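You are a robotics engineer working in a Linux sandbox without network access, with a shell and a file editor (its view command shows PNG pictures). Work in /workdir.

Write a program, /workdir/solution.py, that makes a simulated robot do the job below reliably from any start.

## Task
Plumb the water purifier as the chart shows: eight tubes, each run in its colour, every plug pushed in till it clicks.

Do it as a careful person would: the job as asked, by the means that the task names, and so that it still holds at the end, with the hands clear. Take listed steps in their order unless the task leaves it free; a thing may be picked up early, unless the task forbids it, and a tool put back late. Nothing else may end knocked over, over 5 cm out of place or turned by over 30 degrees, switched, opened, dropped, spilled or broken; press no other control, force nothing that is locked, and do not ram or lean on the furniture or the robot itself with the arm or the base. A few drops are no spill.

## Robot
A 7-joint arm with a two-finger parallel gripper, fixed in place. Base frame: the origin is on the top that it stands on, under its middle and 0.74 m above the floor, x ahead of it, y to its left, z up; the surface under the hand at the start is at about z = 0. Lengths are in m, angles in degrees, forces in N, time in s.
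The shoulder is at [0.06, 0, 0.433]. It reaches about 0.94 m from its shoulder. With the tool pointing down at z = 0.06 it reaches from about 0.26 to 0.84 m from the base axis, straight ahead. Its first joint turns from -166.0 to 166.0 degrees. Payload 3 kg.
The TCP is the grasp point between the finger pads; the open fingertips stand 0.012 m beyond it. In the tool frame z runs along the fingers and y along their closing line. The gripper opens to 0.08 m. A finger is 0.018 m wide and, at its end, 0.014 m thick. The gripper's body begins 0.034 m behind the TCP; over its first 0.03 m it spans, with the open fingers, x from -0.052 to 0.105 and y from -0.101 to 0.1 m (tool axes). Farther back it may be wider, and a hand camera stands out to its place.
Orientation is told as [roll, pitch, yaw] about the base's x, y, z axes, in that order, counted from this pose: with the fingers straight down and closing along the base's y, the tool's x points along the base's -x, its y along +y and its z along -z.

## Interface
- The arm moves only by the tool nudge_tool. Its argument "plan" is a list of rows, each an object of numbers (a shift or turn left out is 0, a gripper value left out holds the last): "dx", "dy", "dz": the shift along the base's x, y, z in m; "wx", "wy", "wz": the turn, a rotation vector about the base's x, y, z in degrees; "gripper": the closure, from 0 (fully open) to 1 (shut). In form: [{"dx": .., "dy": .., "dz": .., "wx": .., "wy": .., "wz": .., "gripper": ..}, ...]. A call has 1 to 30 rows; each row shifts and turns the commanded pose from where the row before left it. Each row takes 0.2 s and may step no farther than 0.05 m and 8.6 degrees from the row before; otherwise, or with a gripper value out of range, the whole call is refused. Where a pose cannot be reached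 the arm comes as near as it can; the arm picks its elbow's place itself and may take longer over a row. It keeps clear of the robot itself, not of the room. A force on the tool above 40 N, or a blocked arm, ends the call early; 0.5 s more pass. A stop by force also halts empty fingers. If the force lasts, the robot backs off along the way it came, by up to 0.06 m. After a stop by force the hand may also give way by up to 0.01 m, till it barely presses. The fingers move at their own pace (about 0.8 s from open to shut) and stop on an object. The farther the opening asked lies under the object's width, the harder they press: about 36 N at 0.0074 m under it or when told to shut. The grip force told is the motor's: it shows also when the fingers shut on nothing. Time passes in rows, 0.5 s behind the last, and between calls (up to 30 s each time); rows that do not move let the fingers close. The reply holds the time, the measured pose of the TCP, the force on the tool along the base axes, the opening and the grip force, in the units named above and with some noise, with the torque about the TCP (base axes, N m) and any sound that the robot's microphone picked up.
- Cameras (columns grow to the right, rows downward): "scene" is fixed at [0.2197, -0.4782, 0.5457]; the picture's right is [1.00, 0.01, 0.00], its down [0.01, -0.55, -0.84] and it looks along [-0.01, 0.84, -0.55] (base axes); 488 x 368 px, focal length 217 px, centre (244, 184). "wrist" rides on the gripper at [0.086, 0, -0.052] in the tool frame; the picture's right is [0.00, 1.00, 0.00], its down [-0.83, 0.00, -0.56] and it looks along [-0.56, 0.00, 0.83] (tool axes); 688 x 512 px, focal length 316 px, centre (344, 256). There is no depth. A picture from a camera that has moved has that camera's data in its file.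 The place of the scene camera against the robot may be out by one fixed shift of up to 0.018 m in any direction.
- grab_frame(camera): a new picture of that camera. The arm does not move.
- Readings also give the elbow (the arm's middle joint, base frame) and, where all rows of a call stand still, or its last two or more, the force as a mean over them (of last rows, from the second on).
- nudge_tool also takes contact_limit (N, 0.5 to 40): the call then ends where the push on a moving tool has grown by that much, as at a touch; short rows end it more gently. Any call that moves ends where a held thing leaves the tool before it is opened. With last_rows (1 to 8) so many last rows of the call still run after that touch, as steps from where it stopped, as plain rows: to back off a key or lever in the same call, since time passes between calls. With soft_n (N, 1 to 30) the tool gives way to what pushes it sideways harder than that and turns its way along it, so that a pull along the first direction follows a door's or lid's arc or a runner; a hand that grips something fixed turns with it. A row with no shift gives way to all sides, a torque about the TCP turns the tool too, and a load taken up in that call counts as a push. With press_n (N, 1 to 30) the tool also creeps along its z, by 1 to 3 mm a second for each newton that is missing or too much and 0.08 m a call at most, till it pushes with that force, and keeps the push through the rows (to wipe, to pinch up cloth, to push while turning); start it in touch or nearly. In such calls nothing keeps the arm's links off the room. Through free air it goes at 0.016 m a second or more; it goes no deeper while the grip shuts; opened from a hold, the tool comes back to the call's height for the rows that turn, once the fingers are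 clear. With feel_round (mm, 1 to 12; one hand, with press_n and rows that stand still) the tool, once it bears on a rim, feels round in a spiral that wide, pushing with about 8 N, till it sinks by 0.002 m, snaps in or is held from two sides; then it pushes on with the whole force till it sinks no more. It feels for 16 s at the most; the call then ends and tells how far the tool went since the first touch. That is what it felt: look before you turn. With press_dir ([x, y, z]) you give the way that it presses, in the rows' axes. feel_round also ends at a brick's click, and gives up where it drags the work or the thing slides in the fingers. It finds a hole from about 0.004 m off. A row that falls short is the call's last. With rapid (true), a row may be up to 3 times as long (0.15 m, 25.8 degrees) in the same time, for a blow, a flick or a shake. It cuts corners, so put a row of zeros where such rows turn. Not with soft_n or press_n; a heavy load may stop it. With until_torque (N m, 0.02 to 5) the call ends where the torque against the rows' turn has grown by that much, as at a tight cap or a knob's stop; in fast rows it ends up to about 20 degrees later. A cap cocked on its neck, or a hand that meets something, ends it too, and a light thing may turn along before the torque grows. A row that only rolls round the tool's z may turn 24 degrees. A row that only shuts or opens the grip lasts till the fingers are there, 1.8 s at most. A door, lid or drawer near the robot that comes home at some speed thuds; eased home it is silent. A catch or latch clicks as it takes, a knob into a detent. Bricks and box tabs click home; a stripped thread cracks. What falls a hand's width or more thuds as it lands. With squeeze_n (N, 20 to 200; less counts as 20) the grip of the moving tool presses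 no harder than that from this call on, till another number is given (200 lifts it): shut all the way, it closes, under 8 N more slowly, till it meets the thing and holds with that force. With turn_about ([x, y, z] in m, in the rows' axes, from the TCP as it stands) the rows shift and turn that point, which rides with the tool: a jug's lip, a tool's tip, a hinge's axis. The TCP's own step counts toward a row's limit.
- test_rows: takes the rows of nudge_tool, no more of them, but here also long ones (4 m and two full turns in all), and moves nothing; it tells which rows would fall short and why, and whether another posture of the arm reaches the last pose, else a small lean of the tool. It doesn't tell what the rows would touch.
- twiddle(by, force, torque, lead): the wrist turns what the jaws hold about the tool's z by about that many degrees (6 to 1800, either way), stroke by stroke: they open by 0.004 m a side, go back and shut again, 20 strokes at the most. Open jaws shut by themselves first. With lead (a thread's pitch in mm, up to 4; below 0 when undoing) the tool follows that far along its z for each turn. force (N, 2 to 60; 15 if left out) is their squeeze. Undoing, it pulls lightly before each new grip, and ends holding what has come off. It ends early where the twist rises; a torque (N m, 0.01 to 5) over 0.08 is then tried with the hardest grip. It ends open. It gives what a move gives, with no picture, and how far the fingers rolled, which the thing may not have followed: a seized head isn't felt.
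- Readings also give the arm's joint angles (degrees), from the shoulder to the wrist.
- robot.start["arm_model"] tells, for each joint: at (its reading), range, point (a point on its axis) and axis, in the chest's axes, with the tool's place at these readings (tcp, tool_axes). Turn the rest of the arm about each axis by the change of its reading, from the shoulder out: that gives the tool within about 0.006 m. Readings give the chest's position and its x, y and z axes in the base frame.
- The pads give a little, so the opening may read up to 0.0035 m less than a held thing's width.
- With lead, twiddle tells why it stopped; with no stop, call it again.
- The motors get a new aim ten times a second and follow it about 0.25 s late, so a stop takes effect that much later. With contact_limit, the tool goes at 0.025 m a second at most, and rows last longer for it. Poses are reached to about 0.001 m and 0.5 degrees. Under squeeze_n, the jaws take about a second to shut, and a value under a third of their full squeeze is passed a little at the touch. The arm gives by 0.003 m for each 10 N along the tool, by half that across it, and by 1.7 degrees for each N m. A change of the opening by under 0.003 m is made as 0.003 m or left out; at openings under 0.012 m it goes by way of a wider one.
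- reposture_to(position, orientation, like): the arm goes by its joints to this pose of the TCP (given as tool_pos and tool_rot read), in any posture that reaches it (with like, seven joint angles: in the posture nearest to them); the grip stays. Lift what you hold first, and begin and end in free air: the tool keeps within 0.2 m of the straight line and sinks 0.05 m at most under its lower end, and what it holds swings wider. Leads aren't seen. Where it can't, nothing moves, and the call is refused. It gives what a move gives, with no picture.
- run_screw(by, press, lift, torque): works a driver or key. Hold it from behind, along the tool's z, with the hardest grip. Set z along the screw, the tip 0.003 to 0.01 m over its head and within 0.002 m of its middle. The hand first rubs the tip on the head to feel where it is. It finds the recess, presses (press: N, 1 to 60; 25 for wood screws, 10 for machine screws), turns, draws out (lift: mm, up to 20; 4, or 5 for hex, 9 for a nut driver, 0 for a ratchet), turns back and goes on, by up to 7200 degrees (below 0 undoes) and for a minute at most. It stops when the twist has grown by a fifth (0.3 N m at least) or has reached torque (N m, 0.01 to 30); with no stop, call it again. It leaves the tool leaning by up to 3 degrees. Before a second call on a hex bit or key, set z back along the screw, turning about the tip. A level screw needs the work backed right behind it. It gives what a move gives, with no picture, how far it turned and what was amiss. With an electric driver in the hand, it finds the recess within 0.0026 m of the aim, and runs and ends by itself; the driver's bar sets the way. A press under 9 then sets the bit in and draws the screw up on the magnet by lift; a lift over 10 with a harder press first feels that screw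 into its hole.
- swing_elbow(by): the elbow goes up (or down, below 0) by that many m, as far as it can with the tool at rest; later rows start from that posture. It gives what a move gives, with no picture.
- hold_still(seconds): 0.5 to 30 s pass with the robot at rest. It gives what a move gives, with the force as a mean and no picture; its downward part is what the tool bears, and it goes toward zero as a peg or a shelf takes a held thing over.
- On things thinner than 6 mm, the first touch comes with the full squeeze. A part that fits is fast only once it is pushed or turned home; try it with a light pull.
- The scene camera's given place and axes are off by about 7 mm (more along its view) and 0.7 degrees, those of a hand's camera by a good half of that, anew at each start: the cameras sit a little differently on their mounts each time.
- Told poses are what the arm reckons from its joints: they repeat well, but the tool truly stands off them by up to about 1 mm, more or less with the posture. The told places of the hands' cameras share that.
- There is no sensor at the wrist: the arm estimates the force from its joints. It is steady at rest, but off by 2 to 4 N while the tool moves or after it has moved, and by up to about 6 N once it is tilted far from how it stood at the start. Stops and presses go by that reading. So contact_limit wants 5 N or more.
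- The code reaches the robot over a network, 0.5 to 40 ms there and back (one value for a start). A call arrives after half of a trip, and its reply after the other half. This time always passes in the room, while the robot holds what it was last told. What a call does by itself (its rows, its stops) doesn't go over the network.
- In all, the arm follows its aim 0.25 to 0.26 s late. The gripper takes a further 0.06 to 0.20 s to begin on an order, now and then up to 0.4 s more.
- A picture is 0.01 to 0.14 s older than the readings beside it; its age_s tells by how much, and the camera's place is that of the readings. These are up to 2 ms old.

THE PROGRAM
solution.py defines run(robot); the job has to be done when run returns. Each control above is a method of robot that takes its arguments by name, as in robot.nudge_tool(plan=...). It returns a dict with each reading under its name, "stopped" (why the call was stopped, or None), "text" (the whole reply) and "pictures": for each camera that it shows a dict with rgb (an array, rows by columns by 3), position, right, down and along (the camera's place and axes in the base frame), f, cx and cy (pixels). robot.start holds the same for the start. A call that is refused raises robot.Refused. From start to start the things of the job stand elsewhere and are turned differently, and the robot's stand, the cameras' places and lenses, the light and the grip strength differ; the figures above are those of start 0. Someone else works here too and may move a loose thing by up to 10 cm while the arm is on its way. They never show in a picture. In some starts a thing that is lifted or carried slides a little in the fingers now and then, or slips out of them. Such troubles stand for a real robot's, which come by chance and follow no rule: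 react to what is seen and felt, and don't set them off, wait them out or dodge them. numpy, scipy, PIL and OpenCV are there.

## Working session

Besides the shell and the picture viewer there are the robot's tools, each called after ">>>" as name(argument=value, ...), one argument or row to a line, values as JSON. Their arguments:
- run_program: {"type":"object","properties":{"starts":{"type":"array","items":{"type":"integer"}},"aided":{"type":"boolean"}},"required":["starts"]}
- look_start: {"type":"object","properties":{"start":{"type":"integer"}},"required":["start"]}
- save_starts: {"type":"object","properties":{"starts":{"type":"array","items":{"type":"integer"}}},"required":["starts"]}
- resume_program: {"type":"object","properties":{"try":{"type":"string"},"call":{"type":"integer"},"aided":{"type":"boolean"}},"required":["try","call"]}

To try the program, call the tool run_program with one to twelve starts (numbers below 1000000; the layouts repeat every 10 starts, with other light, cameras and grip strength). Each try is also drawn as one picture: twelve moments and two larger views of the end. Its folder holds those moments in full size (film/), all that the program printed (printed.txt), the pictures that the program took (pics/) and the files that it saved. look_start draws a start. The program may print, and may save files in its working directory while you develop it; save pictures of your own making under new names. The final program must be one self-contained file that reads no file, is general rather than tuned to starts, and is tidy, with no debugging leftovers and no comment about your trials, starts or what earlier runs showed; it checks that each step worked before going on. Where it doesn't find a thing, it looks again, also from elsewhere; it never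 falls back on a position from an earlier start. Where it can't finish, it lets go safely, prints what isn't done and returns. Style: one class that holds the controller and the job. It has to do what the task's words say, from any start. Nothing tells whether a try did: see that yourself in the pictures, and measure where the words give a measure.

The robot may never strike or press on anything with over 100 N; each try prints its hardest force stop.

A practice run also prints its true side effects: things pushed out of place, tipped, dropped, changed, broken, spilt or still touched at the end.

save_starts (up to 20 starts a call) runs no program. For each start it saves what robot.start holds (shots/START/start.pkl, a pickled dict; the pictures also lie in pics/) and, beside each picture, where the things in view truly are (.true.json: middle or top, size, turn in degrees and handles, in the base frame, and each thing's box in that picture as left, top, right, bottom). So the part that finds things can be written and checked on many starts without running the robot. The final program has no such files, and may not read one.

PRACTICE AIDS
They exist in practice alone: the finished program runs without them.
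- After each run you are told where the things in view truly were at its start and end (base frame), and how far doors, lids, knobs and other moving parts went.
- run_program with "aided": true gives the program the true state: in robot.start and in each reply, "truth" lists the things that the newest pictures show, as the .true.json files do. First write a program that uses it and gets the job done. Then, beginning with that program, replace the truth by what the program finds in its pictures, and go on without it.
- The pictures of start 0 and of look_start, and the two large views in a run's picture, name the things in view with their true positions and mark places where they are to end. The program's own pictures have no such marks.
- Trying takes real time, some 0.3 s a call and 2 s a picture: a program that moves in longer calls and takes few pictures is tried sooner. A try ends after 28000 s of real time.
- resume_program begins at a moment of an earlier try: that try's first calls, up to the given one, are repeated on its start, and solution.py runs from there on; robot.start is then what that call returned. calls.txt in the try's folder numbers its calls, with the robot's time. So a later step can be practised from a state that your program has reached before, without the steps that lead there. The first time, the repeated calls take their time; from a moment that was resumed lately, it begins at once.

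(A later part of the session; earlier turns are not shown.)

```bash
cd /workdir && cat src/d_survey.py src/e_plan.py
```

```text
    # ------------------------------------------------------------ surveying the table

    def look_down(self):
        """A view of the table with its pixels classified, less those of the hand and the stand."""
        view = self.look()
        return self.classified(view, self.place, self.tool, self.last["grip_width"])

    def classified(self, view, place, tool, opening):
        height, width = view.grey.shape
        pixels = np.stack(np.meshgrid(np.arange(width), np.arange(height)), -1).astype(float)
        hidden = np.zeros((height, width), np.uint8)
        outline = np.array([(-0.002, 0.014), (0.016, 0.014), (-0.002, -0.012), (0.008, -0.034), (0.042, -0.034)])
        for side in (-1, 1):
            corners = np.array([(x, side * (opening / 2 + y), z) for x in (-0.011, 0.011) for y, z in outline])
            cv2.fillConvexPoly(hidden, cv2.convexHull(project(view, place + corners @ tool.T).astype(np.int32)), 1)
        for z in np.linspace(*STAND[:, 2], 3):
            if view.origin[2] > z:
                flat = (at_height(view, pixels, z) @ self.axes.T + self.origin)[..., :2]
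                hidden |= ((flat > STAND[0, :2]) & (flat < STAND[1, :2])).all(-1)
        if self.table_colour is None:
            x, y, _ = np.moveaxis(at_height(view, pixels, 0), -1, 0)
            self.table_colour = np.median(view.rgb[(x < -0.02) & (x > -0.25) & (np.abs(y) < 0.4) & (hidden == 0)], 0)
        return classify(view, self.table_colour, hidden > 0)

    def sweep(self):
        """Views of the table from along the whole row."""
        self.rise()
        views = []
        for number, y in enumerate(np.linspace(0.36, -0.36, 7) * np.copysign(1, self.place[1])):
            y += self.random.uniform(-0.025, 0.025)
            choices = [(-0.14, y, 0.21, -35), (-0.11, y, 0.21, -22), (-0.11, 0.85 * y, 0.21, -22),
                       (-0.09, y, 0.18, -22), (-0.09, 0.7 * y, 0.18, -22)]
            if any(self.travel(np.array(choice[:3]), aim(0, choice[3])) for choice in choices[1 - number % 2:]):
                if self.last["grip_width"] < OPEN - 0.005:
                    self.set_fingers(OPEN)
                views.append(self.look_down())
        if len(views) < 5:
            raise Trouble("the arm found no way along the row")
        return views

    def survey(self):
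        """Look over the table; return the views and all plugs, each with its mate and its tube's course."""
        views = self.sweep()
        for port in sorted(self.plugged):
            near = sorted(views, key=lambda view: np.linalg.norm(view.origin - port_place(port)))[:3]
            if any(find_ring(view, port_place(port), 0.002) is not None for view in near):
                self.note('open again', port)
                self.plugged.remove(port)
        seated = []
        for colour, *ports in CHART:
            ends = [new_plug(colour, np.r_[port_place(port) - SHOULDER * X, 0, 0], 1, port)
                    for port in ports if port in self.plugged]
            if len(ends) == 2:
                ends[0].mate, ends[1].mate = ends[::-1]
            seated += ends
        found = seated + find_plugs(views, seated, self.random)
        plugs = []
        for colour in COLOURS:
            count = sum(run[0] == colour for run in CHART)
            plugs += pair_up(views, [plug for plug in found if plug.colour == colour][:2 * count + 2], count)
        return views, plugs

    def rise(self):
        """Lift the hand clear of the tubes and off the purifier."""
        if self.place[2] < 0.08:
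            back = np.clip(self.place[0] + 0.06, 0, 0.04)
            self.nudge((-back / 2, 0, 0.02))
            self.nudge((-back / 2, 0, 0.02))

    # ------------------------------------------------------------ choosing what to do

    def opening_move(self, views, plugs, run):
        """How to begin a run: the plug, its port, where its mate is to land, and the tubes in the way."""
        colour, right, left = run
        tubes = loose_tubes(plugs)
        options = []
        for tube in (tube for tube in tubes if tube.colour == colour):
            covers = [other for other in tubes if other is not tube and overlap(views, other, tube) > 0]
            away = abs(tube.course[:, 1].mean() - port_y((left + right) / 2))
            for plug, port, side in ((tube, right, 1), (tube.mate, left, -1)):
                grasps = self.plug_grasps(plugs, plug)
                effort = min([3] + [grasp.cost for grasp in grasps[:1]]) + self.misfortune(plug, "pick")
                for spread in (0.11, 0.13, 0.15):
                    landing = port_y(port) + side * spread
                    if any(abs(landing - port_y(taken)) < 0.046 for taken in self.plugged):
                        continue
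                    zone = min(port_y(right) + 0.02, landing - 0.035), max(port_y(left) - 0.02, landing + 0.035)
                    in_way = covers + [other for other in tubes if other is not tube and intrudes(other, zone)
                                       and overlap(views, other, tube) <= 0]
                    cost = effort + 2 * len(in_way) + len(covers) + 3 * away + 0.5 * (side < 0) + spread
                    options.append(SimpleNamespace(plug=plug, port=port, landing=landing, zone=zone,
                                                   in_way=in_way, cost=cost))
        if not options:
            raise Trouble(f"no loose {colour} tube is in sight")
        return min(options, key=lambda option: option.cost)

    def misfortune(self, plug, kind):
        """How often a kind of step has failed on a plug lying about there."""
        return sum(kind in (tried, "any") and np.linalg.norm(centre - plug.centre) < 0.015
                   for centre, tried in self.setbacks)

    def plug_grasps(self, plugs, plug):
        """Grasps from which the plug can go straight into a port, the best first."""
        if plug.likeness < 0.6 or abs(plug.pose[4]) > 25:
            return []
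        own, stations = chain(plug)
        others = np.vstack([clutter(plugs, plug), own[stations > 0.06]])
        near, behind = curtains(others, plug.centre - 0.015 * plug.axis), np.vstack([others, own])
        pitch = plug.pose[4] * ramp(plug.centre[2], 0.0085, 0.012)
        grasps = []
        for skew, tilt in product((0, 10, -10, 20, -20, 30, -30), (0, -3, -6, 3)):
            tool = aim(plug.pose[3] + skew, TILT + pitch + tilt)
            middle = plug.centre - turn(Z, plug.pose[3] + skew) @ turn(Y, -pitch) @ (GOOD_GRIP[:3] + 0.015 * -X)
            middle = middle - 0.015 * plug.axis
            middle[2] = max(middle[2], 0.001 + np.abs(tool[2]) @ [0.009, 0, 0.012])
            room = min(self.hand_clearance(middle, tool, 0.03) - 0.002, camera_gap(behind, middle, tool) + 0.001)
            if room < 0:
                continue
            slack = 0.0075 / np.cos(np.radians(skew)) + 0.01 * abs(np.tan(np.radians(skew)))
            for left, right in product((0.002, 0.004, 0.008), repeat=2):
                place, opening = middle + tool[:, 1] * (left - right) / 2, 2 * slack + left + right
                space = finger_gap(near, place, tool, opening)
                if space > -0.0005:
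                    cost = (cramped(space) + cramped(left) + cramped(right) + cramped(room + 0.002)
                            + (skew / 25) ** 2 + (tilt / 6) ** 2 + 30 * abs(left - right))
                    grasps.append(SimpleNamespace(place=place, tool=tool, opening=opening, cost=cost, width=0.015))
        return sorted(grasps, key=lambda grasp: grasp.cost)

    def loose_grasps(self, plugs, plug):
        """Grasps on the plug or its tube that are good enough for moving it, the best first."""
        own, stations = chain(plug)
        rest = clutter(plugs, plug)
        spots = [(0.008, plug.centre - 0.008 * plug.axis, plug.axis, 0.015)] if plug.likeness > 0.55 else []
        spots += [(COLLET + k * TUBE_STEP, plug.course[k], plug.course[k - 1] - plug.course[k + 1], 0.0064)
                  for k in range(2, TUBE_STEPS // 2)]
        grasps = []
        for station, point, along, width in spots:
            others = np.vstack([rest, own[(np.abs(stations - station) > 0.045)]])
            near, behind = curtains(others, point), np.vstack([others, own])
            for facing, skew, tilt in product((0, 180), (0, 25, -25), (0, 15, -15)):
                yaw = wrapped(bearing(along) + facing + skew)
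                tool = aim(yaw, tilt)
                place = np.r_[point[:2], max(point[2] + 0.005, 0.0007 + np.abs(tool[2]) @ [0.009, 0, 0.012])]
                slack = width + 0.02 * abs(np.tan(np.radians(skew)))
                room = min(self.hand_clearance(place, tool, 0.03) - 0.004, camera_gap(behind, place, tool))
                for play in (0.003, 0.007) if room > 0 else ():
                    space = finger_gap(near, place, tool, slack + 2 * play)
                    cost = (cramped(space) + cramped(play) + (skew / 30) ** 2 + abs(tilt) / 40 + (yaw / 150) ** 2
                            + 15 * station + self.random.uniform(0, 0.1 + self.misfortune(plug, "move")))
                    grasps.append(SimpleNamespace(place=place, tool=tool, opening=slack + 2 * play, cost=cost,
                                                  width=width, station=station, plug=plug))
        return sorted(grasps, key=lambda grasp: grasp.cost)

    def can_pick_at(self, centre, yaw):
        tool = aim(yaw, TILT)
        place = centre - turn(Z, yaw) @ GOOD_GRIP[:3]
        return bool(self.way_to(place + (HOVER + 0.01) * Z, tool, [(place, tool)])[0])

    def best_spots(self, spots):
        """A few of the cheapest spots (cost, centre, yaw) that lie apart and where a plug could be picked up."""
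        tried, found = [], []
        for spot in sorted(spots, key=lambda spot: spot[0]):
            if len(found) < 3 and len(tried) < 25 and all(np.linalg.norm(spot[1] - other) > 0.015 for other in tried):
                tried.append(spot[1])
                if self.can_pick_at(*spot[1:]):
                    found.append(spot)
        return found

    def free_spots(self, plugs, plug, port):
        """Spots in which the open end of a begun run would be easy to take for its port."""
        others = np.vstack([clutter(plugs, plug), chain(plug.mate)[0][:20]])
        anchor, side = port_y(plug.mate.port), np.sign(plug.mate.port - port)
        spots = []
        for x, spread, yaw in grid(np.arange(-0.15, -0.05, 0.015), np.arange(0.04, 0.2, 0.01), [0, 20, 40]):
            centre, yaw = np.array([x, anchor + side * spread, 0.0075]), side * yaw
            axis, tool = direction(yaw, 0), aim(yaw, TILT)
            place = centre - turn(Z, yaw) @ GOOD_GRIP[:3]
            if self.hand_clearance(place, tool, 0.03) > 0.012:
                space = finger_gap(curtains(others, place), place, tool, 0.03)
                under = np.min(cdist(centre + np.outer([-0.04, 0, 0.018], axis), others[:, :3]) - others[:, 3])
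                spots.append((3 * cramped(space / 3) + 2 * cramped((under - 0.007) / 2) + 5 * abs(x + 0.09)
                              + abs(side * yaw - 200 * (spread - 0.04)) / 40 + 10 * max(0, spread - 0.15)
                              + 2 * self.misfortune(SimpleNamespace(centre=centre), "any"), centre, yaw))
        return self.best_spots(spots)

    def parking_spots(self, plugs, tube, runs, zone):
        """Spots for the right plug of a loose tube, off the zone and off those of the runs that precede its own."""
        others = np.vstack([np.full((1, 4), 9)] + [chain(other)[0] for other in plugs
                                                   if other is not tube and other is not tube.mate])
        own = next((run for run in runs if run[0] == tube.colour), runs[-1])
        later = [(port_y(right) + 0.02, port_y(right) + 0.185) for _, right, _ in runs[:runs.index(own)]]
        legs = grid(np.arange(0.02, -0.22, -0.012), [0, WIDTH], [0])
        spots = []
        for centre in grid([-0.065, -0.09, -0.115], np.arange(-0.52, 0.52 - WIDTH, 0.01), [0.0075]):
            points = centre + legs
            gaps = cdist(points[:, :2], others[:, :2]).min(1) - 0.006
            stand = box_distance(points @ self.axes.T + self.origin, STAND[0] - Z, STAND[1]) < 0.02
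            cost = (6 * cramped(gaps / 3).mean() + cramped(gaps[:12:2].min() / 5) + 3 * stand.mean()
                    + 4 * bool(zone and zone[0] - WIDTH - 0.01 < centre[1] < zone[1] + 0.01)
                    + any(low - WIDTH < centre[1] < high for low, high in later)
                    + abs(centre[1] - port_y(own[1])) + 2 * abs(centre[0] + 0.08) + 5 * max(0, abs(centre[1]) - 0.45)
                    + self.misfortune(SimpleNamespace(centre=centre), "any"))
            spots.append((cost, centre, 0))
        return self.best_spots(spots)
```

```bash
cd /workdir && cat src/f_work.py src/z_dev.py
```

```text
    # ------------------------------------------------------------ taking and laying down

    def reachable(self, grasps):
        """The first of the grasps that the arm can get to, with the route to the pose over it."""
        tried = []
        for grasp in grasps:
            if len(tried) < 12 and not any(np.abs(grasp.tool - other.tool).max() < 0.02
                                           and np.abs(grasp.place - other.place).max() < 0.01 for other in tried):
                tried.append(grasp)
                steps, bottom = self.way_to(grasp.place + HOVER * Z, grasp.tool, [(grasp.place, grasp.tool)])
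                if steps:
                    yield grasp, steps, bottom

    def close_on(self, grasp):
        """Come down round the thing from above and grip it."""
        self.set_fingers(grasp.opening)
        self.settle(np.r_[grasp.place[:2], grasp.place[2] + 0.03], grasp.tool, 0.0007)
        self.slide_to(grasp.place, step=0.005, contact_limit=7)
        self.note('down', ((self.place - grasp.place) * 1000).round(1), bool(self.last['stopped']))
        if self.place[2] > grasp.place[2] + 0.003:
            raise Trouble("something was under the hand")
        self.set_fingers(0)
        if not grasp.width - 0.0036 < self.last["grip_width"] < grasp.width + 0.001:
            raise Trouble(f"the fingers closed to {self.last['grip_width']} m")

    def pick(self, views, plugs, plug):
        """Take a plug for plugging in; returns its pose in the hand, or None if it cannot be taken so."""
        grasp, steps, _ = next(self.reachable(self.plug_grasps(plugs, plug)), (None, None, None))
        if not grasp:
            return None
        self.follow(steps)
        close = self.look_down()
        views = sorted(seeing(views, plug.centre), key=lambda view: np.linalg.norm(view.origin - plug.centre))[:3]
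        seen = fit_plug([close, close] + views, plug.colour, plug.pose, [0.0015, 0.0015, 0.001, 3, 5], self.random, 10)
        likeness = plug_likeness([close], plug.colour, seen.pose[None])[0]
        self.note('relook', plug.pose, ((seen.pose - plug.pose) * [1000, 1000, 1000, 1, 1]).round(1), round(likeness, 2))
        if likeness < 0.35:
            raise Trouble("the plug is not where it was")
        plug.pose, plug.centre, plug.axis = seen.pose, seen.centre, seen.axis
        grasp, steps, _ = next(self.reachable(self.plug_grasps(plugs, plug)), (None, None, None))
        if not grasp:
            return None
        if np.linalg.norm(rotation_between(self.tool, grasp.tool)) > 25:
            self.follow(steps)
        self.note('grasp', round(grasp.cost, 2), round(grasp.opening, 4), 'skew', round(wrapped(bearing(-grasp.tool[:, 0]) - plug.pose[3])), 'tilt', round(np.degrees(np.arccos(-grasp.tool[2, 2]))))
        self.close_on(grasp)
        centre, axis = (plug.centre - self.place) @ self.hand, plug.axis @ self.hand
        return np.array([np.hypot(*centre[:2]), 0, centre[2], 0, np.degrees(np.arcsin(axis[2]))])

    def hauls(self, place, tool, side, goal, goal_tool, landing, station):
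        """Ways to lift a loose tube till it hangs clear, and to land its far plug at y = landing.

        The tube is held `station` behind its near plug and bends round to `side`; the highest way comes first.
        """
        shrink = max(0.65, 1 - 1.5 * station)
        for top, ahead, turned in product((HANG, HANG - 0.04, HANG - 0.1), (0, 0.04, 0.08), (0, 1)):
            top, x, y = top * shrink, goal[0] + ahead, place[1] - 0.04 * side
            half = turn(rotation_between(tool, goal_tool), turned / 2) @ tool
            yield [(place + [min(0, -0.06 - place[0]), 0, 0.04], tool),
                   (np.r_[np.clip(place[0], -0.13, -0.065), y, 0.2 * shrink], half),
                   (np.r_[x, y, top], goal_tool if turned else tool),
                   (np.r_[x, landing - 0.06 * side, top], goal_tool),
                   (np.r_[goal[0] + ahead / 2, landing - 0.06 * side, min(top - 0.01, 0.31 * shrink)], goal_tool),
                   (np.r_[goal[0], landing - 0.12 * side, 0.16 * shrink], goal_tool)]

    def shift(self, grasp, approach, route):
        """Grip a plug or tube, carry it along a route and let go of it."""
        self.follow(approach)
        self.close_on(grasp)
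        self.carry(route)
        self.set_fingers(0.028)

    def moved_grasp(self, grasp, plug, centre, yaw, share):
        """The tool pose that lays the gripped plug down at a spot, turned by a share of the way to yaw."""
        lead = plug.centre + 0.02 * plug.axis - grasp.place
        spin = turn(Z, share * wrapped(yaw - bearing(lead)))
        return np.r_[(centre + spin @ (grasp.place - plug.centre))[:2], 0.02], spin @ grasp.tool

    def park(self, plugs, tube, spots):
        """Lift a loose tube clear of the others and lay it down in one of the spots."""
        grasps = self.loose_grasps(plugs, tube) + self.loose_grasps(plugs, tube.mate)
        for grasp, approach, bottom in self.reachable(sorted(grasps, key=lambda grasp: grasp.cost)):
            side = curl(grasp.plug)
            for share, (cost, centre, _) in product((1, 0.5), spots):
                centre = centre + (side < 0) * WIDTH * Y
                place, tool = self.moved_grasp(grasp, grasp.plug, centre, 0, share)
                for poses in self.hauls(grasp.place, grasp.tool, side, place, tool, centre[1] + side * WIDTH,
                                        grasp.station):
                    route = self.route(poses + [(place + 0.03 * Z, tool), (place, tool)], bottom)
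                    if route:
                        self.note('PARK', tube.colour, grasp.plug.pose, 'st', round(grasp.station, 3), 'g', round(grasp.cost, 1), 'to', centre[:2], 'c', round(cost, 1), 'top', round(poses[2][0][2], 2), share)
                        return self.shift(grasp, approach, route)
        raise Trouble("no way was found to move the tube")

    def relocate(self, plugs, plug, port):
        """Move the open end of a begun run to where it can be taken."""
        spots = self.free_spots(plugs, plug, port)
        for grasp, approach, bottom in self.reachable(self.loose_grasps(plugs, plug)):
            height = min(0.07 + 0.6 * grasp.station, 0.14)
            for share, (cost, centre, yaw) in product((1, 0.5), spots):
                place, tool = self.moved_grasp(grasp, plug, centre, yaw, share)
                route = self.route([(np.r_[min(grasp.place[0], -0.06), grasp.place[1], height], grasp.tool),
                                    (np.r_[place[:2], height], tool), (place, tool)], bottom)
                if route:
                    self.note('MOVE', plug.pose, 'st', round(grasp.station, 3), 'g', round(grasp.cost, 1), 'to', centre[:2], yaw, 'c', round(cost, 1), share)
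                    return self.shift(grasp, approach, route)
        raise Trouble("no way was found to move the plug")

    def let_go(self):
        """Lay down whatever is in the hand, away from the face, and open the fingers."""
        if 0.002 < self.last["grip_width"] and self.last["finger_force"] > 5 and self.place[2] > 0.03:
            self.nudge((-np.clip(self.place[0] + 0.11, 0, 0.09), 0, 0), contact_limit=10)
            self.nudge((0, 0, 0.025 - self.place[2]), contact_limit=7)
        self.set_fingers(max(self.last["grip_width"], 0.026))

    # ------------------------------------------------------------ plugging in

    def pose_for(self, grip, tip, roll):
        """The tool pose that puts the held plug's tip at a place, square to the face."""
        hand = turn(X, roll) @ turn(Y, grip[4]) @ turn(Z, -grip[3])
        return tip - hand @ (grip[:3] + TIP * direction(*grip[3:])), hand @ aim(0, TILT)

    def tip(self, grip):
        return self.place + self.hand @ (grip[:3] + TIP * direction(*grip[3:]))

    def bring(self, grip, plug, port, landing):
        """Carry the held plug to its port; returns the roll about its axis with which the arm reaches it.

        If the tube's far plug is to land somewhere else than it lies, the tube is lifted clear on the way.
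        """
        for roll in (0, 8, -8, 15, -15, 20, -20):
            place, tool = self.pose_for(grip, port_place(port) + SHOWING, roll)
            ending = [(place + [-0.01, 0, 0.02], tool), (place, tool), (place + 0.035 * X, tool)]
            if not self.way_to(*ending[0], ending[1:])[0]:
                continue
            lifted = np.r_[min(self.place[0], -0.07), self.place[1], CARRY]
            ways = [[(self.place + [max(lifted[0] - self.place[0], -0.02), 0, 0.03], self.tool), (lifted, self.tool),
                     (np.r_[-0.09, place[1], CARRY], tool)]]
            if landing is not None and (abs(plug.mate.centre[1] - landing) > 0.04 or abs(wrapped(plug.pose[3])) > 45):
                ways = [*self.hauls(self.place, self.tool, curl(plug), place, tool, landing, 0), *ways]
            for poses in ways:
                steps = self.route(poses + ending, plain=2)
                if steps:
                    self.note('bring', roll, 'top', round(poses[2][0][2], 2))
                    self.carry(steps[:-1])
                    return roll
        raise Trouble("the port is out of reach")

    def sight(self, grip, port, roll):
        """Hold the plug before the port's dark hole and measure both: (grip, the hole's place)."""
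        hole = port_place(port)
        for _ in range(3):
            views = []
            for rise in (0.005, -0.005, 0):
                self.settle(*self.pose_for(grip, hole + SHOWING + rise * Z, roll), 0.002)
                views.append(self.look())
            shift, rims = port_shift(views[-1], port)
            seen, (collet, *band, shoulder) = find_grip(views, self.place, self.hand, grip)
            self.note('sight', (shift * 1000).round(1), np.round(rims, 1), (seen * [1000, 1000, 1000, 1, 1]).round(1), np.round([collet, *band, shoulder], 1), 'diff', ((seen - grip) * [1000, 1000, 1000, 1, 1]).round(1))
            self.keep('sight', (views, self.place, self.hand, grip, port))
            if sum(rims) > 0.7:
                hole = port_place(port) + shift
            if collet < 0.4 or seen[4] < -9:
                raise Trouble("the plug does not sit well in the hand")
            moved = np.linalg.norm(self.tip(seen) - self.tip(grip))
            grip = seen
            if shoulder > 0.6 and moved < 0.006:
                break
        return grip, hole

    def enter(self, grip, hole, roll):
        """Feel the tip into the hole, trying round its measured place; True once it is in."""
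        for dy, dz in ((0, 0), (0, 1.2), (0, -1.2), (1.2, 0), (-1.2, 0)):
            self.settle(*self.pose_for(grip, hole + np.array([-3, dy, dz]) / 1000, roll))
            self.nudge(0.012 * X, step=0.001, contact_limit=10)
            depth = self.tip(grip)[0] - hole[0]
            self.note('enter', dy, dz, round(depth * 1000, 1), self.force.round(1))
            if depth > 0.0045:
                return True
            self.nudge(-(depth + 0.004) * X)
        return False

    def push_home(self, grip, hole):
        """Push the plug on until it clicks, or as far as the hand has room to; True if it clicked."""
        left = hole[0] + TIP - SHOULDER - self.tip(grip)[0]
        room = self.hand_clearance(self.place + left * X, self.tool, 0.015) + 0.004
        self.nudge((left + (0.009 if room > 0 else min(room, -0.003))) * X, step=0.001, rest=2)
        clicked = "snap" in self.last["text"]
        self.note('push', clicked, round(room * 1000, 1), round((self.tip(grip)[0] - hole[0]) * 1000, 1), self.force.round(1), bool(self.last['stopped']))
        self.nudge(max(-0.008, min(0, self.force[0] / 2700)) * X)
        return clicked

    def plug_in(self, views, plugs, plug, port, landing=None):
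        """Take a plug and push it home in its port; False if it cannot be taken as it lies."""
        grip = self.pick(views, plugs, plug) if self.misfortune(plug, "pick") < 2 else None
        if grip is None:
            return False
        roll = self.bring(grip, plug, port, landing)
        for _ in range(2):
            grip, hole = self.sight(grip, port, roll)
            if self.enter(grip, hole, roll):
                break
        else:
            raise Trouble("the plug did not find the hole")
        clicked = self.push_home(grip, hole)
        for _ in range(2):
            if clicked:
                break
            depth = min(self.tip(grip)[0] - hole[0], 0.011)
            self.set_fingers(0.024)
            grip = GOOD_GRIP + [0.001, 0, 0, 0, -3]
            self.settle(*self.pose_for(grip, hole + depth * X, roll), 0.0007)
            self.set_fingers(0)
            clicked = self.push_home(grip, hole)
        if not clicked:
            raise Trouble("the plug did not click")
        self.plugged.add(port)
        self.set_fingers(0.026)
        return True

    # ------------------------------------------------------------ the job

    def uncover(self, views, plugs, tube):
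        """The tube itself or, if loose tubes lie on it, the uppermost of them."""
        for _ in range(2):
            tube = next((other for other in loose_tubes(plugs)
                         if other is not tube and overlap(views, other, tube) > 0), tube)
        return tube

    def begin_run(self, views, plugs, runs):
        """Clear a tube out of the next run's way, or lay the run's tube ready, or plug in its first end."""
        move = self.opening_move(views, plugs, runs[0])
        self.note('==', move.plug.colour, '->', move.port, 'found', len(plugs), 'cert', round(move.plug.certainty), 'like', round(move.plug.likeness, 2))
        for tube in move.in_way if self.steps_spent[runs[0]] <= 8 else ():
            tube = self.uncover(views, plugs, tube)
            if tube is not move.plug and tube is not move.plug.mate:
                self.trying = tube.centre, "move"
                spots = self.parking_spots(plugs, tube, runs[1:] or runs, move.zone)
                if spots and spots[0][0] < 5 and self.misfortune(tube, "move") < 3:
                    return self.park(plugs, tube, spots)
        self.trying = move.plug.centre, "pick"
        if not self.plug_in(views, plugs, move.plug, move.port, move.landing):
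            tube = move.plug if curl(move.plug) > 0 else move.plug.mate
            self.trying = tube.centre, "move"
            self.park(plugs, tube, self.parking_spots(plugs, tube, runs, None))

    def finish_run(self, views, plugs, runs):
        """Plug in the open end of a begun run, or move it to where it can be taken."""
        _, *ports = runs[0]
        plug = next(plug.mate for plug in plugs if plug.port in ports)
        port = sum(ports) - plug.mate.port
        self.note('==', plug.colour, '=>', port, 'found', len(plugs), 'cert', round(plug.certainty), 'like', round(plug.likeness, 2))
        self.trying = plug.centre, "pick"
        sure = plug.certainty > 14 - 2 * self.steps_spent[runs[0]]
        if not (sure and self.plug_in(views, plugs, plug, port)):
            tube = self.uncover(views, plugs, plug)
            self.trying = tube.centre, "move"
            if tube is plug:
                self.relocate(plugs, plug, port)
            else:
                self.park(plugs, tube, self.parking_spots(plugs, tube, runs, (port_y(ports[0]), port_y(ports[1]) + 0.05)))

    def step(self):
        """Survey the table and bring the first unfinished run one step on; True if there is none."""
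        views, plugs = self.survey()
        self.keep('survey', (views, plugs))
        runs = [run for run in CHART if not self.plugged >= set(run[1:])]
        if not runs:
            return True
        self.steps_spent[runs[0]] += 1
        self.trying = None
        try:
            (self.finish_run if self.plugged & set(runs[0][1:]) else self.begin_run)(views, plugs, runs)
        except Trouble as trouble:
            self.note('TROUBLE', trouble)
            if self.trying:
                self.setbacks.append(self.trying)
            self.let_go()
        return False

    def work(self):
        self.spot_purifier()
        self.unfold()
        self.calibrate()
        self.note('frame', self.origin @ self.axes, bearing(self.axes[:, 0]), self.mount, self.last['t'])
        self.plumb()

    def plumb(self):
        for _ in range(STEPS):
            try:
                if self.step():
                    break
            except Trouble as trouble:
                self.note('TROUBLE2', trouble)
                self.rise()
                self.unfold()

    def note(self, *a):
        if a[0] == '==': a += ('t', self.last['t'], 'call', self.robot.n)
        print(*a, file=LOG, flush=True)

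    def keep(self, name, data):
        import pickle
        def slim(v): return SimpleNamespace(n=self.robot.pics[tuple(v.told_origin)], **{k: (None if k == 'rgb' else x) for k, x in vars(v).items() if k not in ('maps', 'grey')})
        if name == 'survey': data = ([slim(v) for v in data[0]], data[1])
        else: data = ([slim(v) for v in data[0]],) + tuple(data[1:])
        pickle.dump((data, dict(origin=self.origin, axes=self.axes, mount=self.mount, side=self.side, plugged=self.plugged, table_colour=self.table_colour, setbacks=self.setbacks, steps_spent=self.steps_spent, last={k: v for k, v in self.last.items() if k != 'pictures'})), open(f'{name}_{self.robot.n:04d}.pkl', 'wb'))


LOG, TR = open('log.txt', 'w'), open('trace.txt', 'w')


class Counter:
    def __init__(s, r): s.r = r; s.n = 0; s.start = r.start; s.Refused = r.Refused; s.pics = {}
    def __getattr__(s, k):
        def f(**a):
            s.n += 1
            try: r = getattr(s.r, k)(**a)
            except s.Refused as e:
                print('refused', s.n, np.round(a.get('like', 0)), np.round(a.get('position', 0), 3), np.round(a.get('orientation', 0)), file=LOG, flush=True); raise
            if 'tool_pos' in r: print(s.n, k, {x: (len(y), y[0]) if x == 'plan' else y for x, y in a.items()}, '=>', [l for l in r['text'].split('\n') if not l.startswith(('chest', 'elbow', 'wrist_t'))], file=TR, flush=True)
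            else: s.pics[tuple(r['pictures'][a['camera']]['position'])] = s.n
            return r
        return f


def run(robot):
    import time
    np.set_printoptions(precision=3, suppress=True, linewidth=200)
    P = Plumber(Counter(robot))
    try: P.work()
    except Exception:
        import traceback; traceback.print_exc(file=LOG); LOG.flush(); print('CRASH')
    print('END', len(P.plugged), P.last['t'], round(time.process_time()))
```

```bash
cd /workdir && cat src/b_see.py
```

```text
# ---------------------------------------------------------------- plugs and tubes

def ramp(value, start, end):
    return np.clip((value - start) / (end - start), 0, 1)


def classify(view, table_colour, hidden):
    """Add maps to the view that tell how much each pixel is table, white or a tube's colour."""
    rgb = cv2.GaussianBlur((view.rgb / table_colour * [0.82, 1, 0.84]).astype(np.float32), (0, 0), 0.6)
    level = rgb.mean(-1)
    redder, bluer = ((rgb[..., k] - rgb[..., 1]) / (level + 0.1) for k in (0, 2))
    maps = {"red": ramp(redder, 0.15, 0.55) * ramp(bluer, -0.45, -0.3),
            "yellow": ramp(bluer, -0.22, -0.5) * ramp(redder, -0.04, 0.08) * ramp(redder, 0.65, 0.5),
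            "blue": ramp(bluer, 0.05, 0.35) * ramp(redder, 0.05, -0.05)}
    plain = np.clip(1 - sum(maps.values()), 0, 1)
    green = plain * ramp(redder, -0.04, -0.11) * ramp(bluer, -0.02, -0.09)
    light = level * (cv2.blur(green, (41, 41)) + 0.03) / (cv2.blur(level * green, (41, 41)) + 0.025)
    maps["black"] = (plain - green) * ramp(light, 1.1, 0.75) + 0.5 * green * ramp(light, 0.6, 0.4)
    maps["white"] = (plain - green) * ramp(light, 0.9, 1.4)
    maps["table"] = green
    view.maps = {name: np.where(hidden, np.nan, image).astype(np.float32) for name, image in maps.items()}
    return view


def plug_pattern():
    """Sample points of a plug's looks: along, across and up in m, then the weights of white and colour."""
    rows = []

    def add(stations, radius, shares, white, colour):
        for station, share in product(stations, shares):
            rows.append((station, radius * share, radius * np.sqrt(max(0, 1 - share ** 2)), white, colour))

    add((13, 17, 20.5), 4, (-0.6, 0, 0.6), 1, 0)
    add((4.5, 0, -4.5, -9), 7.5, (-0.8, -0.4, 0, 0.4, 0.8), 1, 0)
    add((-12.5, -14.5), 7.5, (-0.7, -0.3, 0.3, 0.7), -1, 1.5)
    add((-18,), 7.5, (-0.7, -0.3, 0.3, 0.7), 2, -1)
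    add((-24.5,), 6, (-0.6, 0, 0.6), -1, 1.5)
    add((-31, -36), 3.2, (0,), -1, 2)
    add((14, 19), 6.5, (-1, 1), -1.5, 0)
    add((3, -6, -18), 9.5, (-1, 1), -1, 0)
    add((28,), 2, (-1, 1), -1, 0)
    pattern = np.array(rows) * [0.001, 0.001, 0.001, 1, 1]
    pattern[:, 3:] /= np.maximum(pattern[:, 3:], 0).sum()
    return pattern


PATTERN = plug_pattern()


def direction(yaw, pitch):
    yaw, pitch = np.radians(yaw), np.radians(pitch)
    return np.stack([np.cos(yaw) * np.cos(pitch), np.sin(yaw) * np.cos(pitch), np.sin(pitch)], -1)


def plug_likeness(views, colour, poses):
    """How well a plug fits the views at each pose (x, y, z, yaw, pitch): 1 at best."""
    centres, axes = poses[:, :3], direction(poses[:, 3], poses[:, 4])
    total, count = np.zeros(len(poses)), np.full(len(poses), 1e-6)
    for view in views:
        across = unit(np.cross(view.origin - centres, axes))
        frames = np.stack([axes, across, np.cross(axes, across)], 1)
        points = centres[:, None] + PATTERN[:, :3] @ frames
        fit = (sample(view, view.maps["white"], points) * PATTERN[:, 3]
               + sample(view, view.maps[colour], points) * PATTERN[:, 4])
        total += np.nansum(fit, 1)
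        count += np.isfinite(fit) @ np.maximum(PATTERN[:, 3:], 0).sum(1)
    return total / np.maximum(count, 0.9)


def seeing(views, point):
    """The views in which a point shows."""
    return [view for view in views if np.isfinite(sample(view, view.maps["table"], point[None])[0])]


def new_plug(colour, pose, likeness, port=None):
    return SimpleNamespace(colour=colour, pose=pose, centre=pose[:3], axis=direction(*pose[3:]),
                           likeness=likeness, port=port, mate=None, course=None, certainty=0)


def fit_plug(views, colour, pose, spread, random, rounds=7):
    """The plug that fits the views best near a pose, found by a shrinking random search."""
    for share in np.geomspace(1, 0.15, rounds):
        poses = pose + random.normal(size=(60, 5)) * spread * share
        poses[0] = pose
        lowest = 0.0072 + 0.012 * np.abs(np.sin(np.radians(poses[:, 4])))
        poses[:, 2] = np.maximum(poses[:, 2], lowest)
        likeness = plug_likeness(views, colour, poses)
        merit = likeness - 1.0 * (poses[:, 2] - 0.0072)
        pose = poses[np.argsort(-merit)[:6]].mean(0)
    return new_plug(colour, pose, plug_likeness(views, colour, pose[None])[0])


def plug_hints(view):
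    """Rough poses of plugs in one view, each with its likeness and colour."""
    white = cv2.GaussianBlur(np.nan_to_num(view.maps["white"]), (0, 0), 3)
    white += 1e-4 * cv2.GaussianBlur(white, (0, 0), 3)
    rows, cols = np.nonzero((white == cv2.dilate(white, np.ones((7, 7)))) & (white > 0.5))
    spots = at_height(view, np.c_[cols, rows].astype(float), 0.0075)
    in_front = (spots[:, 0] < -0.004) | ((np.abs(spots[:, 1]) > 0.42) & (spots[:, 0] < 0.1))
    hints = []
    for spot in spots[in_front & (np.linalg.norm(spots[:, :2] - view.origin[:2], axis=1) < 0.4)]:
        trials = grid(np.arange(0, 360, 15), [-0.003, 0.002, 0.006], [0])
        poses = np.c_[spot + direction(trials[:, 0], trials[:, 2]) * trials[:, 1:2], trials[:, ::2]]
        for colour in COLOURS:
            likeness = plug_likeness([view], colour, poses)
            hints.append((likeness.max(), colour, poses[likeness.argmax()], view))
        hints[-4:] = [max(hints[-4:], key=lambda hint: hint[0])]
    return [hint for hint in hints if hint[0] > 0.4]


def spine(plug):
    """Points along the axis of a plug's body."""
    return plug.centre + np.outer(np.linspace(-0.022, 0.006, 8), plug.axis)


def gap(points, others):
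    return cdist(points, others).min()


def same_plug(views, plug, other):
    """Whether two finds overlap, in space or in most of the views."""
    apart = [gap(*(unit(spine(p) - view.origin) for p in (plug, other))) * np.linalg.norm(plug.centre - view.origin)
             for view in views]
    return gap(spine(plug), spine(other)) < 0.008 or np.mean(apart) < 0.006


def find_plugs(views, seated, random):
    """All loose plugs that the views show."""
    plugs = []
    hints = sorted((hint for view in views for hint in plug_hints(view)), key=lambda hint: -hint[0])
    for _, colour, pose, view in hints:
        ray = unit(pose[:3] - view.origin)
        if any(np.linalg.norm(np.cross(plug.centre - view.origin, ray)) < 0.009 for plug in plugs + seated):
            continue
        watchers = seeing(views, pose[:3])
        trials = grid(np.arange(0, 0.055, 0.003), [-30, -15, 0, 15, 30], [0])
        poses = np.c_[pose[:3] + trials[:, :1] * ray / ray[2], np.full(len(trials), pose[3]), trials[:, 1]]
        pose = poses[(plug_likeness(watchers, colour, poses) - trials[:, 0] - 0.001 * np.abs(trials[:, 1])).argmax()]
        plug = fit_plug(watchers, colour, pose, [0.002, 0.002, 0.002, 7, 7], random)
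        if plug.likeness > 0.5 and not any(same_plug(watchers, plug, other) for other in plugs + seated):
            plugs.append(plug)
    return plugs


def tube_misfit(views, colour, points):
    """How unlike the middle of a tube of this colour each point looks: 0 at best, about 2 on bare table."""
    total, count = np.full(len(points), 0.08), np.full(len(points), 0.1)
    for view in views:
        if ("trail", colour) not in view.maps:
            maps = view.maps
            likeness = 0.88 * maps[colour] + 0.25 * np.clip(1 - maps["table"] - maps[colour], 0, 1)
            maps["trail", colour] = -np.log(0.12 + cv2.GaussianBlur(likeness, (0, 0), 2.5))
        misfit = sample(view, view.maps["trail", colour], points)
        total += np.nan_to_num(misfit)
        count += np.isfinite(misfit)
    return total / count


def trace(views, plug, steps):
    """Likely courses of a plug's tube over so many steps: their points and their costs."""
    bends = grid([-34, -27, -20, -14, -9, -4, 0, 4, 9, 14, 20, 27, 34], [-9, 0, 9], [0])[:, :2]
    paths = (plug.centre - COLLET * plug.axis)[None, None]
    angles = np.array([[plug.pose[3] + 180, -plug.pose[4]]])
    costs, last_bend = np.zeros(1), np.zeros((1, 2))
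    views = [view for view in views if np.linalg.norm(view.origin[:2] - plug.centre[:2]) < 0.5]
    for step in range(steps):
        parent, bend = np.divmod(np.arange(len(costs) * len(bends)), len(bends))
        bend = bends[bend]
        heading = angles[parent] + bend
        points = paths[parent, -1] + TUBE_STEP * direction(*heading.T)
        points[:, 2] = np.maximum(points[:, 2], 0.003)
        heading[:, 1] = np.degrees(np.arcsin((points[:, 2] - paths[parent, -1, 2]) / (1.0001 * TUBE_STEP)))
        jerk = (bend - last_bend[parent]) ** 2 @ [0.002, 0.001] if step > 1 else 0
        total = (costs[parent] + tube_misfit(views, plug.colour, points) + 2 * points[:, 2]
                 + bend ** 2 @ [0.0008, 0.0003] + jerk)
        order = np.argsort(total)[:2000]
        cells = np.c_[points[order] / [0.003, 0.003, 0.005], heading[order, 0] / 12].round().astype(np.int64)
        keep = order[np.sort(np.unique(cells @ [1 << 36, 1 << 24, 1 << 12, 1], return_index=True)[1])[:300]]
        paths = np.concatenate([paths[parent[keep]], points[keep, None]], 1)
        angles, costs, last_bend = heading[keep], total[keep], bend[keep]
    return paths, costs


def join(one, other):
    """The best way to join two half courses into one tube: its cost and its points."""
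    (paths, costs), (other_paths, other_costs) = one, other
    ends, other_ends = paths[:, -1, None], other_paths[None, :, -1]
    ahead, other_ahead = unit(ends - paths[:, -2, None]), unit(other_ends - other_paths[None, :, -2])
    step, way = other_ends - ends, unit(ahead - other_ahead)
    along = (step * way).sum(-1)
    aside = (step ** 2).sum(-1) - along ** 2
    kink = np.degrees(np.arccos(np.clip(-(ahead * other_ahead).sum(-1), -1, 1)))
    total = (costs[:, None] + other_costs + (along / 0.005) ** 2 + aside / 0.003 ** 2
             + (np.maximum(kink - 25, 0) / 10) ** 2)
    first, second = np.unravel_index(total.argmin(), total.shape)
    return total.min(), np.vstack([paths[first], other_paths[second, -2::-1]])


def matchings(ends):
    """Every way to pair the ends off; an end may also stay single."""
    if not ends:
        yield []
        return
    for mate in ends:
        for rest in matchings([end for end in ends[1:] if end != mate]):
            yield [(ends[0], mate)] + rest


def pair_up(views, plugs, count):
    """Sort plugs of one colour into at most count tubes.

    Each plug that belongs to a tube gets its mate, the tube's course
    and, as certainty, how much worse any pairing without that mate would fit the views.
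    """
    halves = [trace(views, plug, TUBE_STEPS // 2) for plug in plugs]
    joins = {}
    for i, j in combinations(range(len(plugs)), 2):
        ports = {plugs[i].port, plugs[j].port}
        settled = any(plug.mate for plug in (plugs[i], plugs[j]))
        if plugs[i].mate is plugs[j] or (None in ports and not settled):
            joins[i, j] = join(halves[i], halves[j])
    options = []
    for matching in matchings(list(range(len(plugs)))):
        pairs = [(i, j) for i, j in matching if i != j]
        singles = [plugs[i] for i, j in matching if i == j]
        if len(pairs) <= count and all(pair in joins for pair in pairs) and not any(p.mate for p in singles):
            shared = sum(np.maximum((cdist(joins[a][1], joins[b][1]).min(1) < 0.0045).sum() - 3, 0)
                         for a, b in combinations(pairs, 2))
            cost = sum(joins[pair][0] for pair in pairs) + shared + sum(28 * p.likeness for p in singles)
            options.append((cost, pairs))
    best, pairs = min(options)
    for i, j in pairs:
        certainty = min([cost for cost, others in options if (i, j) not in others], default=np.inf) - best
        for plug, mate, course in ((plugs[i], plugs[j], joins[i, j][1]), (plugs[j], plugs[i], joins[i, j][1][::-1])):
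            plug.mate, plug.course, plug.certainty, plug.cost = mate, course, certainty, joins[i, j][0]
    singles = sorted((plug for plug in plugs if not plug.mate), key=lambda plug: -plug.likeness)
    stand_ins = [hidden_mate(views, plug) for plug in singles[:count - len(pairs)]]
    return [plug for plug in plugs + stand_ins if plug.mate]


def hidden_mate(views, plug):
    """Give a plug whose mate does not show a stand-in for it, at the far end of its tube."""
    paths, costs = trace(views, plug, TUBE_STEPS)
    course = paths[costs.argmin()]
    axis = unit(course[-1] - course[-3])
    mate = new_plug(plug.colour, np.r_[course[-1] + COLLET * axis, bearing(axis), 0], 0)
    plug.mate, plug.course, mate.mate, mate.course = mate, course, plug, course[::-1]
    return mate


def curl(plug):
    """1 if the tube bends round to the plug's left, -1 if to its right."""
    return -np.copysign(1, wrapped(np.diff(bearing(np.diff(plug.course[::2], axis=0)))).sum())


def centre_line(plug):
    """Points about a millimetre apart from tip to tip of a tube, and which of them lie in its plugs."""
    knots = np.vstack([plug.centre + TIP * plug.axis, plug.course, plug.mate.centre + TIP * plug.mate.axis])
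    lengths = np.r_[0, np.cumsum(np.linalg.norm(np.diff(knots, axis=0), axis=1))]
    along = np.linspace(0, lengths[-1], 470)
    points = np.stack([np.interp(along, lengths, column) for column in knots.T], 1)
    return points, (along < lengths[1] + 0.004) | (along > lengths[-2] - 0.004)


def interruption(views, line, at):
    """How much the looks of a tube change about one point of its centre line."""
    points, in_plug = line
    if in_plug[at]:
        return 0.3
    points = points[(np.abs(np.arange(len(points)) - at) < 15) & ~in_plug]
    changes = []
    for view in sorted(seeing(views, points[0]), key=lambda view: np.linalg.norm(view.origin - points[0]))[:3]:
        seen = np.stack([sample(view, view.rgb[..., k].astype(np.float32), points, 0) for k in range(3)], 1)
        seen = cv2.blur(np.log(seen + 30), (1, 3))
        changes.append(np.linalg.norm(seen - np.median(seen, 0), axis=1).max())
    return np.mean(changes) if changes else 0.3


def overlap(views, plug, other):
    """Above 0 if the plug's tube lies on the other's, below 0 if under it, and 0 if they do not cross."""
    line, other_line = centre_line(plug), centre_line(other)
    apart = cdist(line[0][:, :2], other_line[0][:, :2]) - 0.003 * np.add.outer(line[1], other_line[1])
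    votes = 0
    while apart.min() < 0.002:
        at, other_at = np.unravel_index(apart.argmin(), apart.shape)
        higher = line[0][at, 2] - other_line[0][other_at, 2]
        votes += interruption(views, other_line, other_at) - interruption(views, line, at) + 30 * higher
        apart[max(at - 25, 0):at + 25, max(other_at - 25, 0):other_at + 25] = 1
    return votes


# ---------------------------------------------------------------- the plug in the hand

def spokes_at(degrees):
    """Directions round the x axis, counted from straight up."""
    return np.outer(np.sin(np.radians(degrees)), Y) + np.outer(np.cos(np.radians(degrees)), Z)


def fit_edges(view, images, outline, values, prior, spread, reach):
    """Adjust values till each part of an outline lies on rising edges of its image.

    Also tells, for each part, the share of its points that do.
    """
    for width in (reach, reach / 2):
        offsets = np.linspace(-width, width, 25)
        parts = outline(values)
        rise = np.gradient(np.vstack([sample(view, image, points[:, None] + offsets[:, None] * rising[:, None])
                                      for image, (points, rising) in zip(images, parts)]), offsets, axis=1)
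        points, rising = np.concatenate(parts, 1)
        peak, good = subsample_peak(rise)
        good &= np.nan_to_num(rise).max(1) > 150
        found = project(view, points + np.interp(peak, np.arange(25), offsets)[:, None] * rising)
        normals = unit(project(view, points + 0.001 * rising) - project(view, points))

        def misfit(trial):
            errors = ((project(view, np.concatenate(outline(trial), 1)[0]) - found) * normals).sum(1)
            return np.r_[errors * good, np.repeat((trial - prior) / spread, 9) / 4]

        fit = least_squares(misfit, values, loss="soft_l1", f_scale=0.5, x_scale=spread)
        values = fit.x
    fits = good & (np.abs(fit.fun[:len(good)]) < 0.9)
    return values, [part.mean() for part in np.split(fits, np.cumsum([len(part[0]) for part in parts])[:-1])]


def paleness(view):
    """An image that is high on white and low on black and on every colour."""
    return np.sqrt(cv2.GaussianBlur(view.rgb.min(-1).astype(np.float32), (0, 0), 0.8)) / 5


def port_shift(view, port):
    """How far from its expected place a port is seen, going by its rim and those of its neighbours."""
    top, whole = spokes_at(np.linspace(-35, 35, 17)), spokes_at(np.arange(0, 360, 12))
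    rims = [(port, top)] + [(k, whole) for k in (port - 1, port + 1) if 0 <= k < len(PORTS)]
    shift, shares = fit_edges(view, [paleness(view)] * 3,
                              lambda shift: [(port_place(k) + shift + RING * spokes, spokes) for k, spokes in rims],
                              np.zeros(3), np.zeros(3), np.full(3, 0.0015), 0.0025)
    return shift, shares


def held_outline(grip):
    """Edges of a held plug seen from behind, in the hand's axes: collet, band and shoulder."""
    axes = turn(Z, grip[3]) @ turn(Y, -grip[4])
    parts = []
    for station, radius, end, count, sign in ((-COLLET, 0.00585, 110, 31, 1), (-0.016, 0.0075, 50, 9, -1),
                                              (-0.011, 0.0075, 50, 9, 1), (SHOULDER, 0.0075, 45, 21, -1)):
        spokes = spokes_at(np.linspace(-end, end, count)) @ axes.T
        parts.append((grip[:3] + station * axes[:, 0] + radius * spokes, sign * spokes))
    return parts


def find_grip(views, place, hand, expected):
    """The pose of the held plug in the hand's axes, and the shares of its edges that fit.

    The views are taken with the hand at several heights, so what changes between them is background.
    """
    view = views[-1]
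    view = SimpleNamespace(**{**vars(view), "origin": (view.origin - place) @ hand, "axes": hand.T @ view.axes})
    pales = [paleness(each) for each in views]
    pale = 1.5 * np.min(pales, 0) - 0.5 * np.max(pales, 0)
    rgb = cv2.GaussianBlur(np.mean([each.rgb for each in views], 0, np.float32), (0, 0), 0.6) / 80
    spokes = spokes_at(np.linspace(-110, 110, 23))
    start = expected[:3] - COLLET * direction(*expected[3:])
    centres = start + grid(np.arange(-9, 10, 3), [-0.8, -0.4, 0, 0.4, 0.8], np.arange(-9, 9, 0.3)) / 1000
    inner, outer = (np.stack([sample(view, rgb[..., k], centres[:, None] + radius * spokes, 0) for k in range(3)], -1)
                    for radius in (0.0052, 0.0068))
    colours = np.median(inner, 1, keepdims=True)
    inner, outer = (np.minimum(np.linalg.norm(seen - colours, axis=-1), 0.5).mean(1) for seen in (inner, outer))
    best = (outer - 2 * inner - 5 * np.linalg.norm(centres - start, axis=1)).argmax()
    unlike = np.linalg.norm(rgb - colours[best], axis=-1)

    def contrast(grip):
        *band, (rim, inward) = held_outline(grip)[1:]
        edges = sum(np.minimum(sample(view, pale, points + 0.0003 * rising, 0)
                               - sample(view, pale, points - 0.0003 * rising, 0), 0.25).mean()
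                    for points, rising in band)
        beyond = [sample(view, pale, rim - gap * inward, 0) for gap in (0.0005, 0.001, 0.002, 0.003)]
        return edges + (sample(view, pale, rim + 0.0004 * inward, 0) - np.mean(beyond, 0)).mean()

    grip = max((np.r_[centres[best] + COLLET * direction(0, pitch), 0, pitch] for pitch in np.arange(-12, 20, 0.5)),
               key=contrast)
    return fit_edges(view, [unlike, pale, pale, pale], held_outline, grip, np.r_[expected[0], 0, grip[2:]],
                     np.array([0.003, 0.0007, 0.004, 0.7, 5]), 0.0008)


# ---------------------------------------------------------------- room for the hand

def chain(plug):
    """Balls (x, y, z, radius) that fill a plug and its tube, and how far behind its middle each one lies."""
    stations = np.array([-0.018, -0.012, -0.002, 0.003, 0.008, 0.013, 0.018])
    balls = np.c_[plug.centre - np.outer(stations, plug.axis), np.where(stations < -0.01, 0.004, 0.0075)]
    tube = np.vstack([plug.course, (plug.course[1:] + plug.course[:-1]) / 2])
    along = np.r_[np.arange(len(plug.course)), np.arange(len(plug.course) - 1) + 0.5]
    return np.vstack([balls, np.c_[tube, np.full(len(tube), 0.0032)]]), np.r_[stations, COLLET + TUBE_STEP * along]


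def clutter(plugs, plug):
    """Balls that fill everything on the table but a plug and its tube."""
    return np.vstack([np.zeros((0, 4))] + [chain(other)[0][:7 if other is plug.mate else None]
                                           for other in plugs if other is not plug])


def curtains(balls, place):
    """The balls near a place and copies of them below, since a hand that comes down must pass them."""
    balls = balls[np.linalg.norm(balls[:, :2] - place[:2], axis=1) < 0.05]
    return np.vstack([balls[balls[:, 2] > drop] - [0, 0, drop, 0] for drop in np.arange(0, 0.08, 0.006)])


def ball_gap(balls, place, tool, low, high):
    """The least gap between balls and a box that is given in the tool frame."""
    return np.min(box_distance((balls[:, :3] - place) @ tool, low, high) - balls[:, 3], initial=0.02)


def finger_gap(balls, place, tool, opening):
    """The least gap between balls and the fingers, with the space between the fingers."""
    return min(ball_gap(balls, place, tool, [-0.009, -half, -0.05], [0.009, half, end])
               for half, end in ((opening / 2 + 0.014, 0.012), (opening / 2 + 0.018, -0.002)))


def camera_gap(balls, place, tool):
    """The least gap between the camera and balls, which give way until they lie on something."""
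    low = np.c_[balls[:, :2], np.minimum(balls[:, 2], balls[:, 3] + 0.005), balls[:, 3]]
    return ball_gap(low, place, tool, [0.076, -0.014, -0.06], [0.092, 0.014, -0.035])


def cramped(space):
    """Cost of a gap: none from 6 mm on, 1 at a touch."""
    return np.maximum(0, 1 - space / 0.006) ** 2


def loose_tubes(plugs):
    """The tubes with neither end in a port, each given by its right plug."""
    return [plug for plug in plugs if plug.port is None and plug.mate.port is None and curl(plug) > 0]


def intrudes(tube, zone):
    """Whether a tube lies where a loop between two places along the row would come down on it."""
    x, y, _ = centre_line(tube)[0].T
    return ((x > -0.22) & (y > zone[0]) & (y < zone[1])).sum() > 20
```

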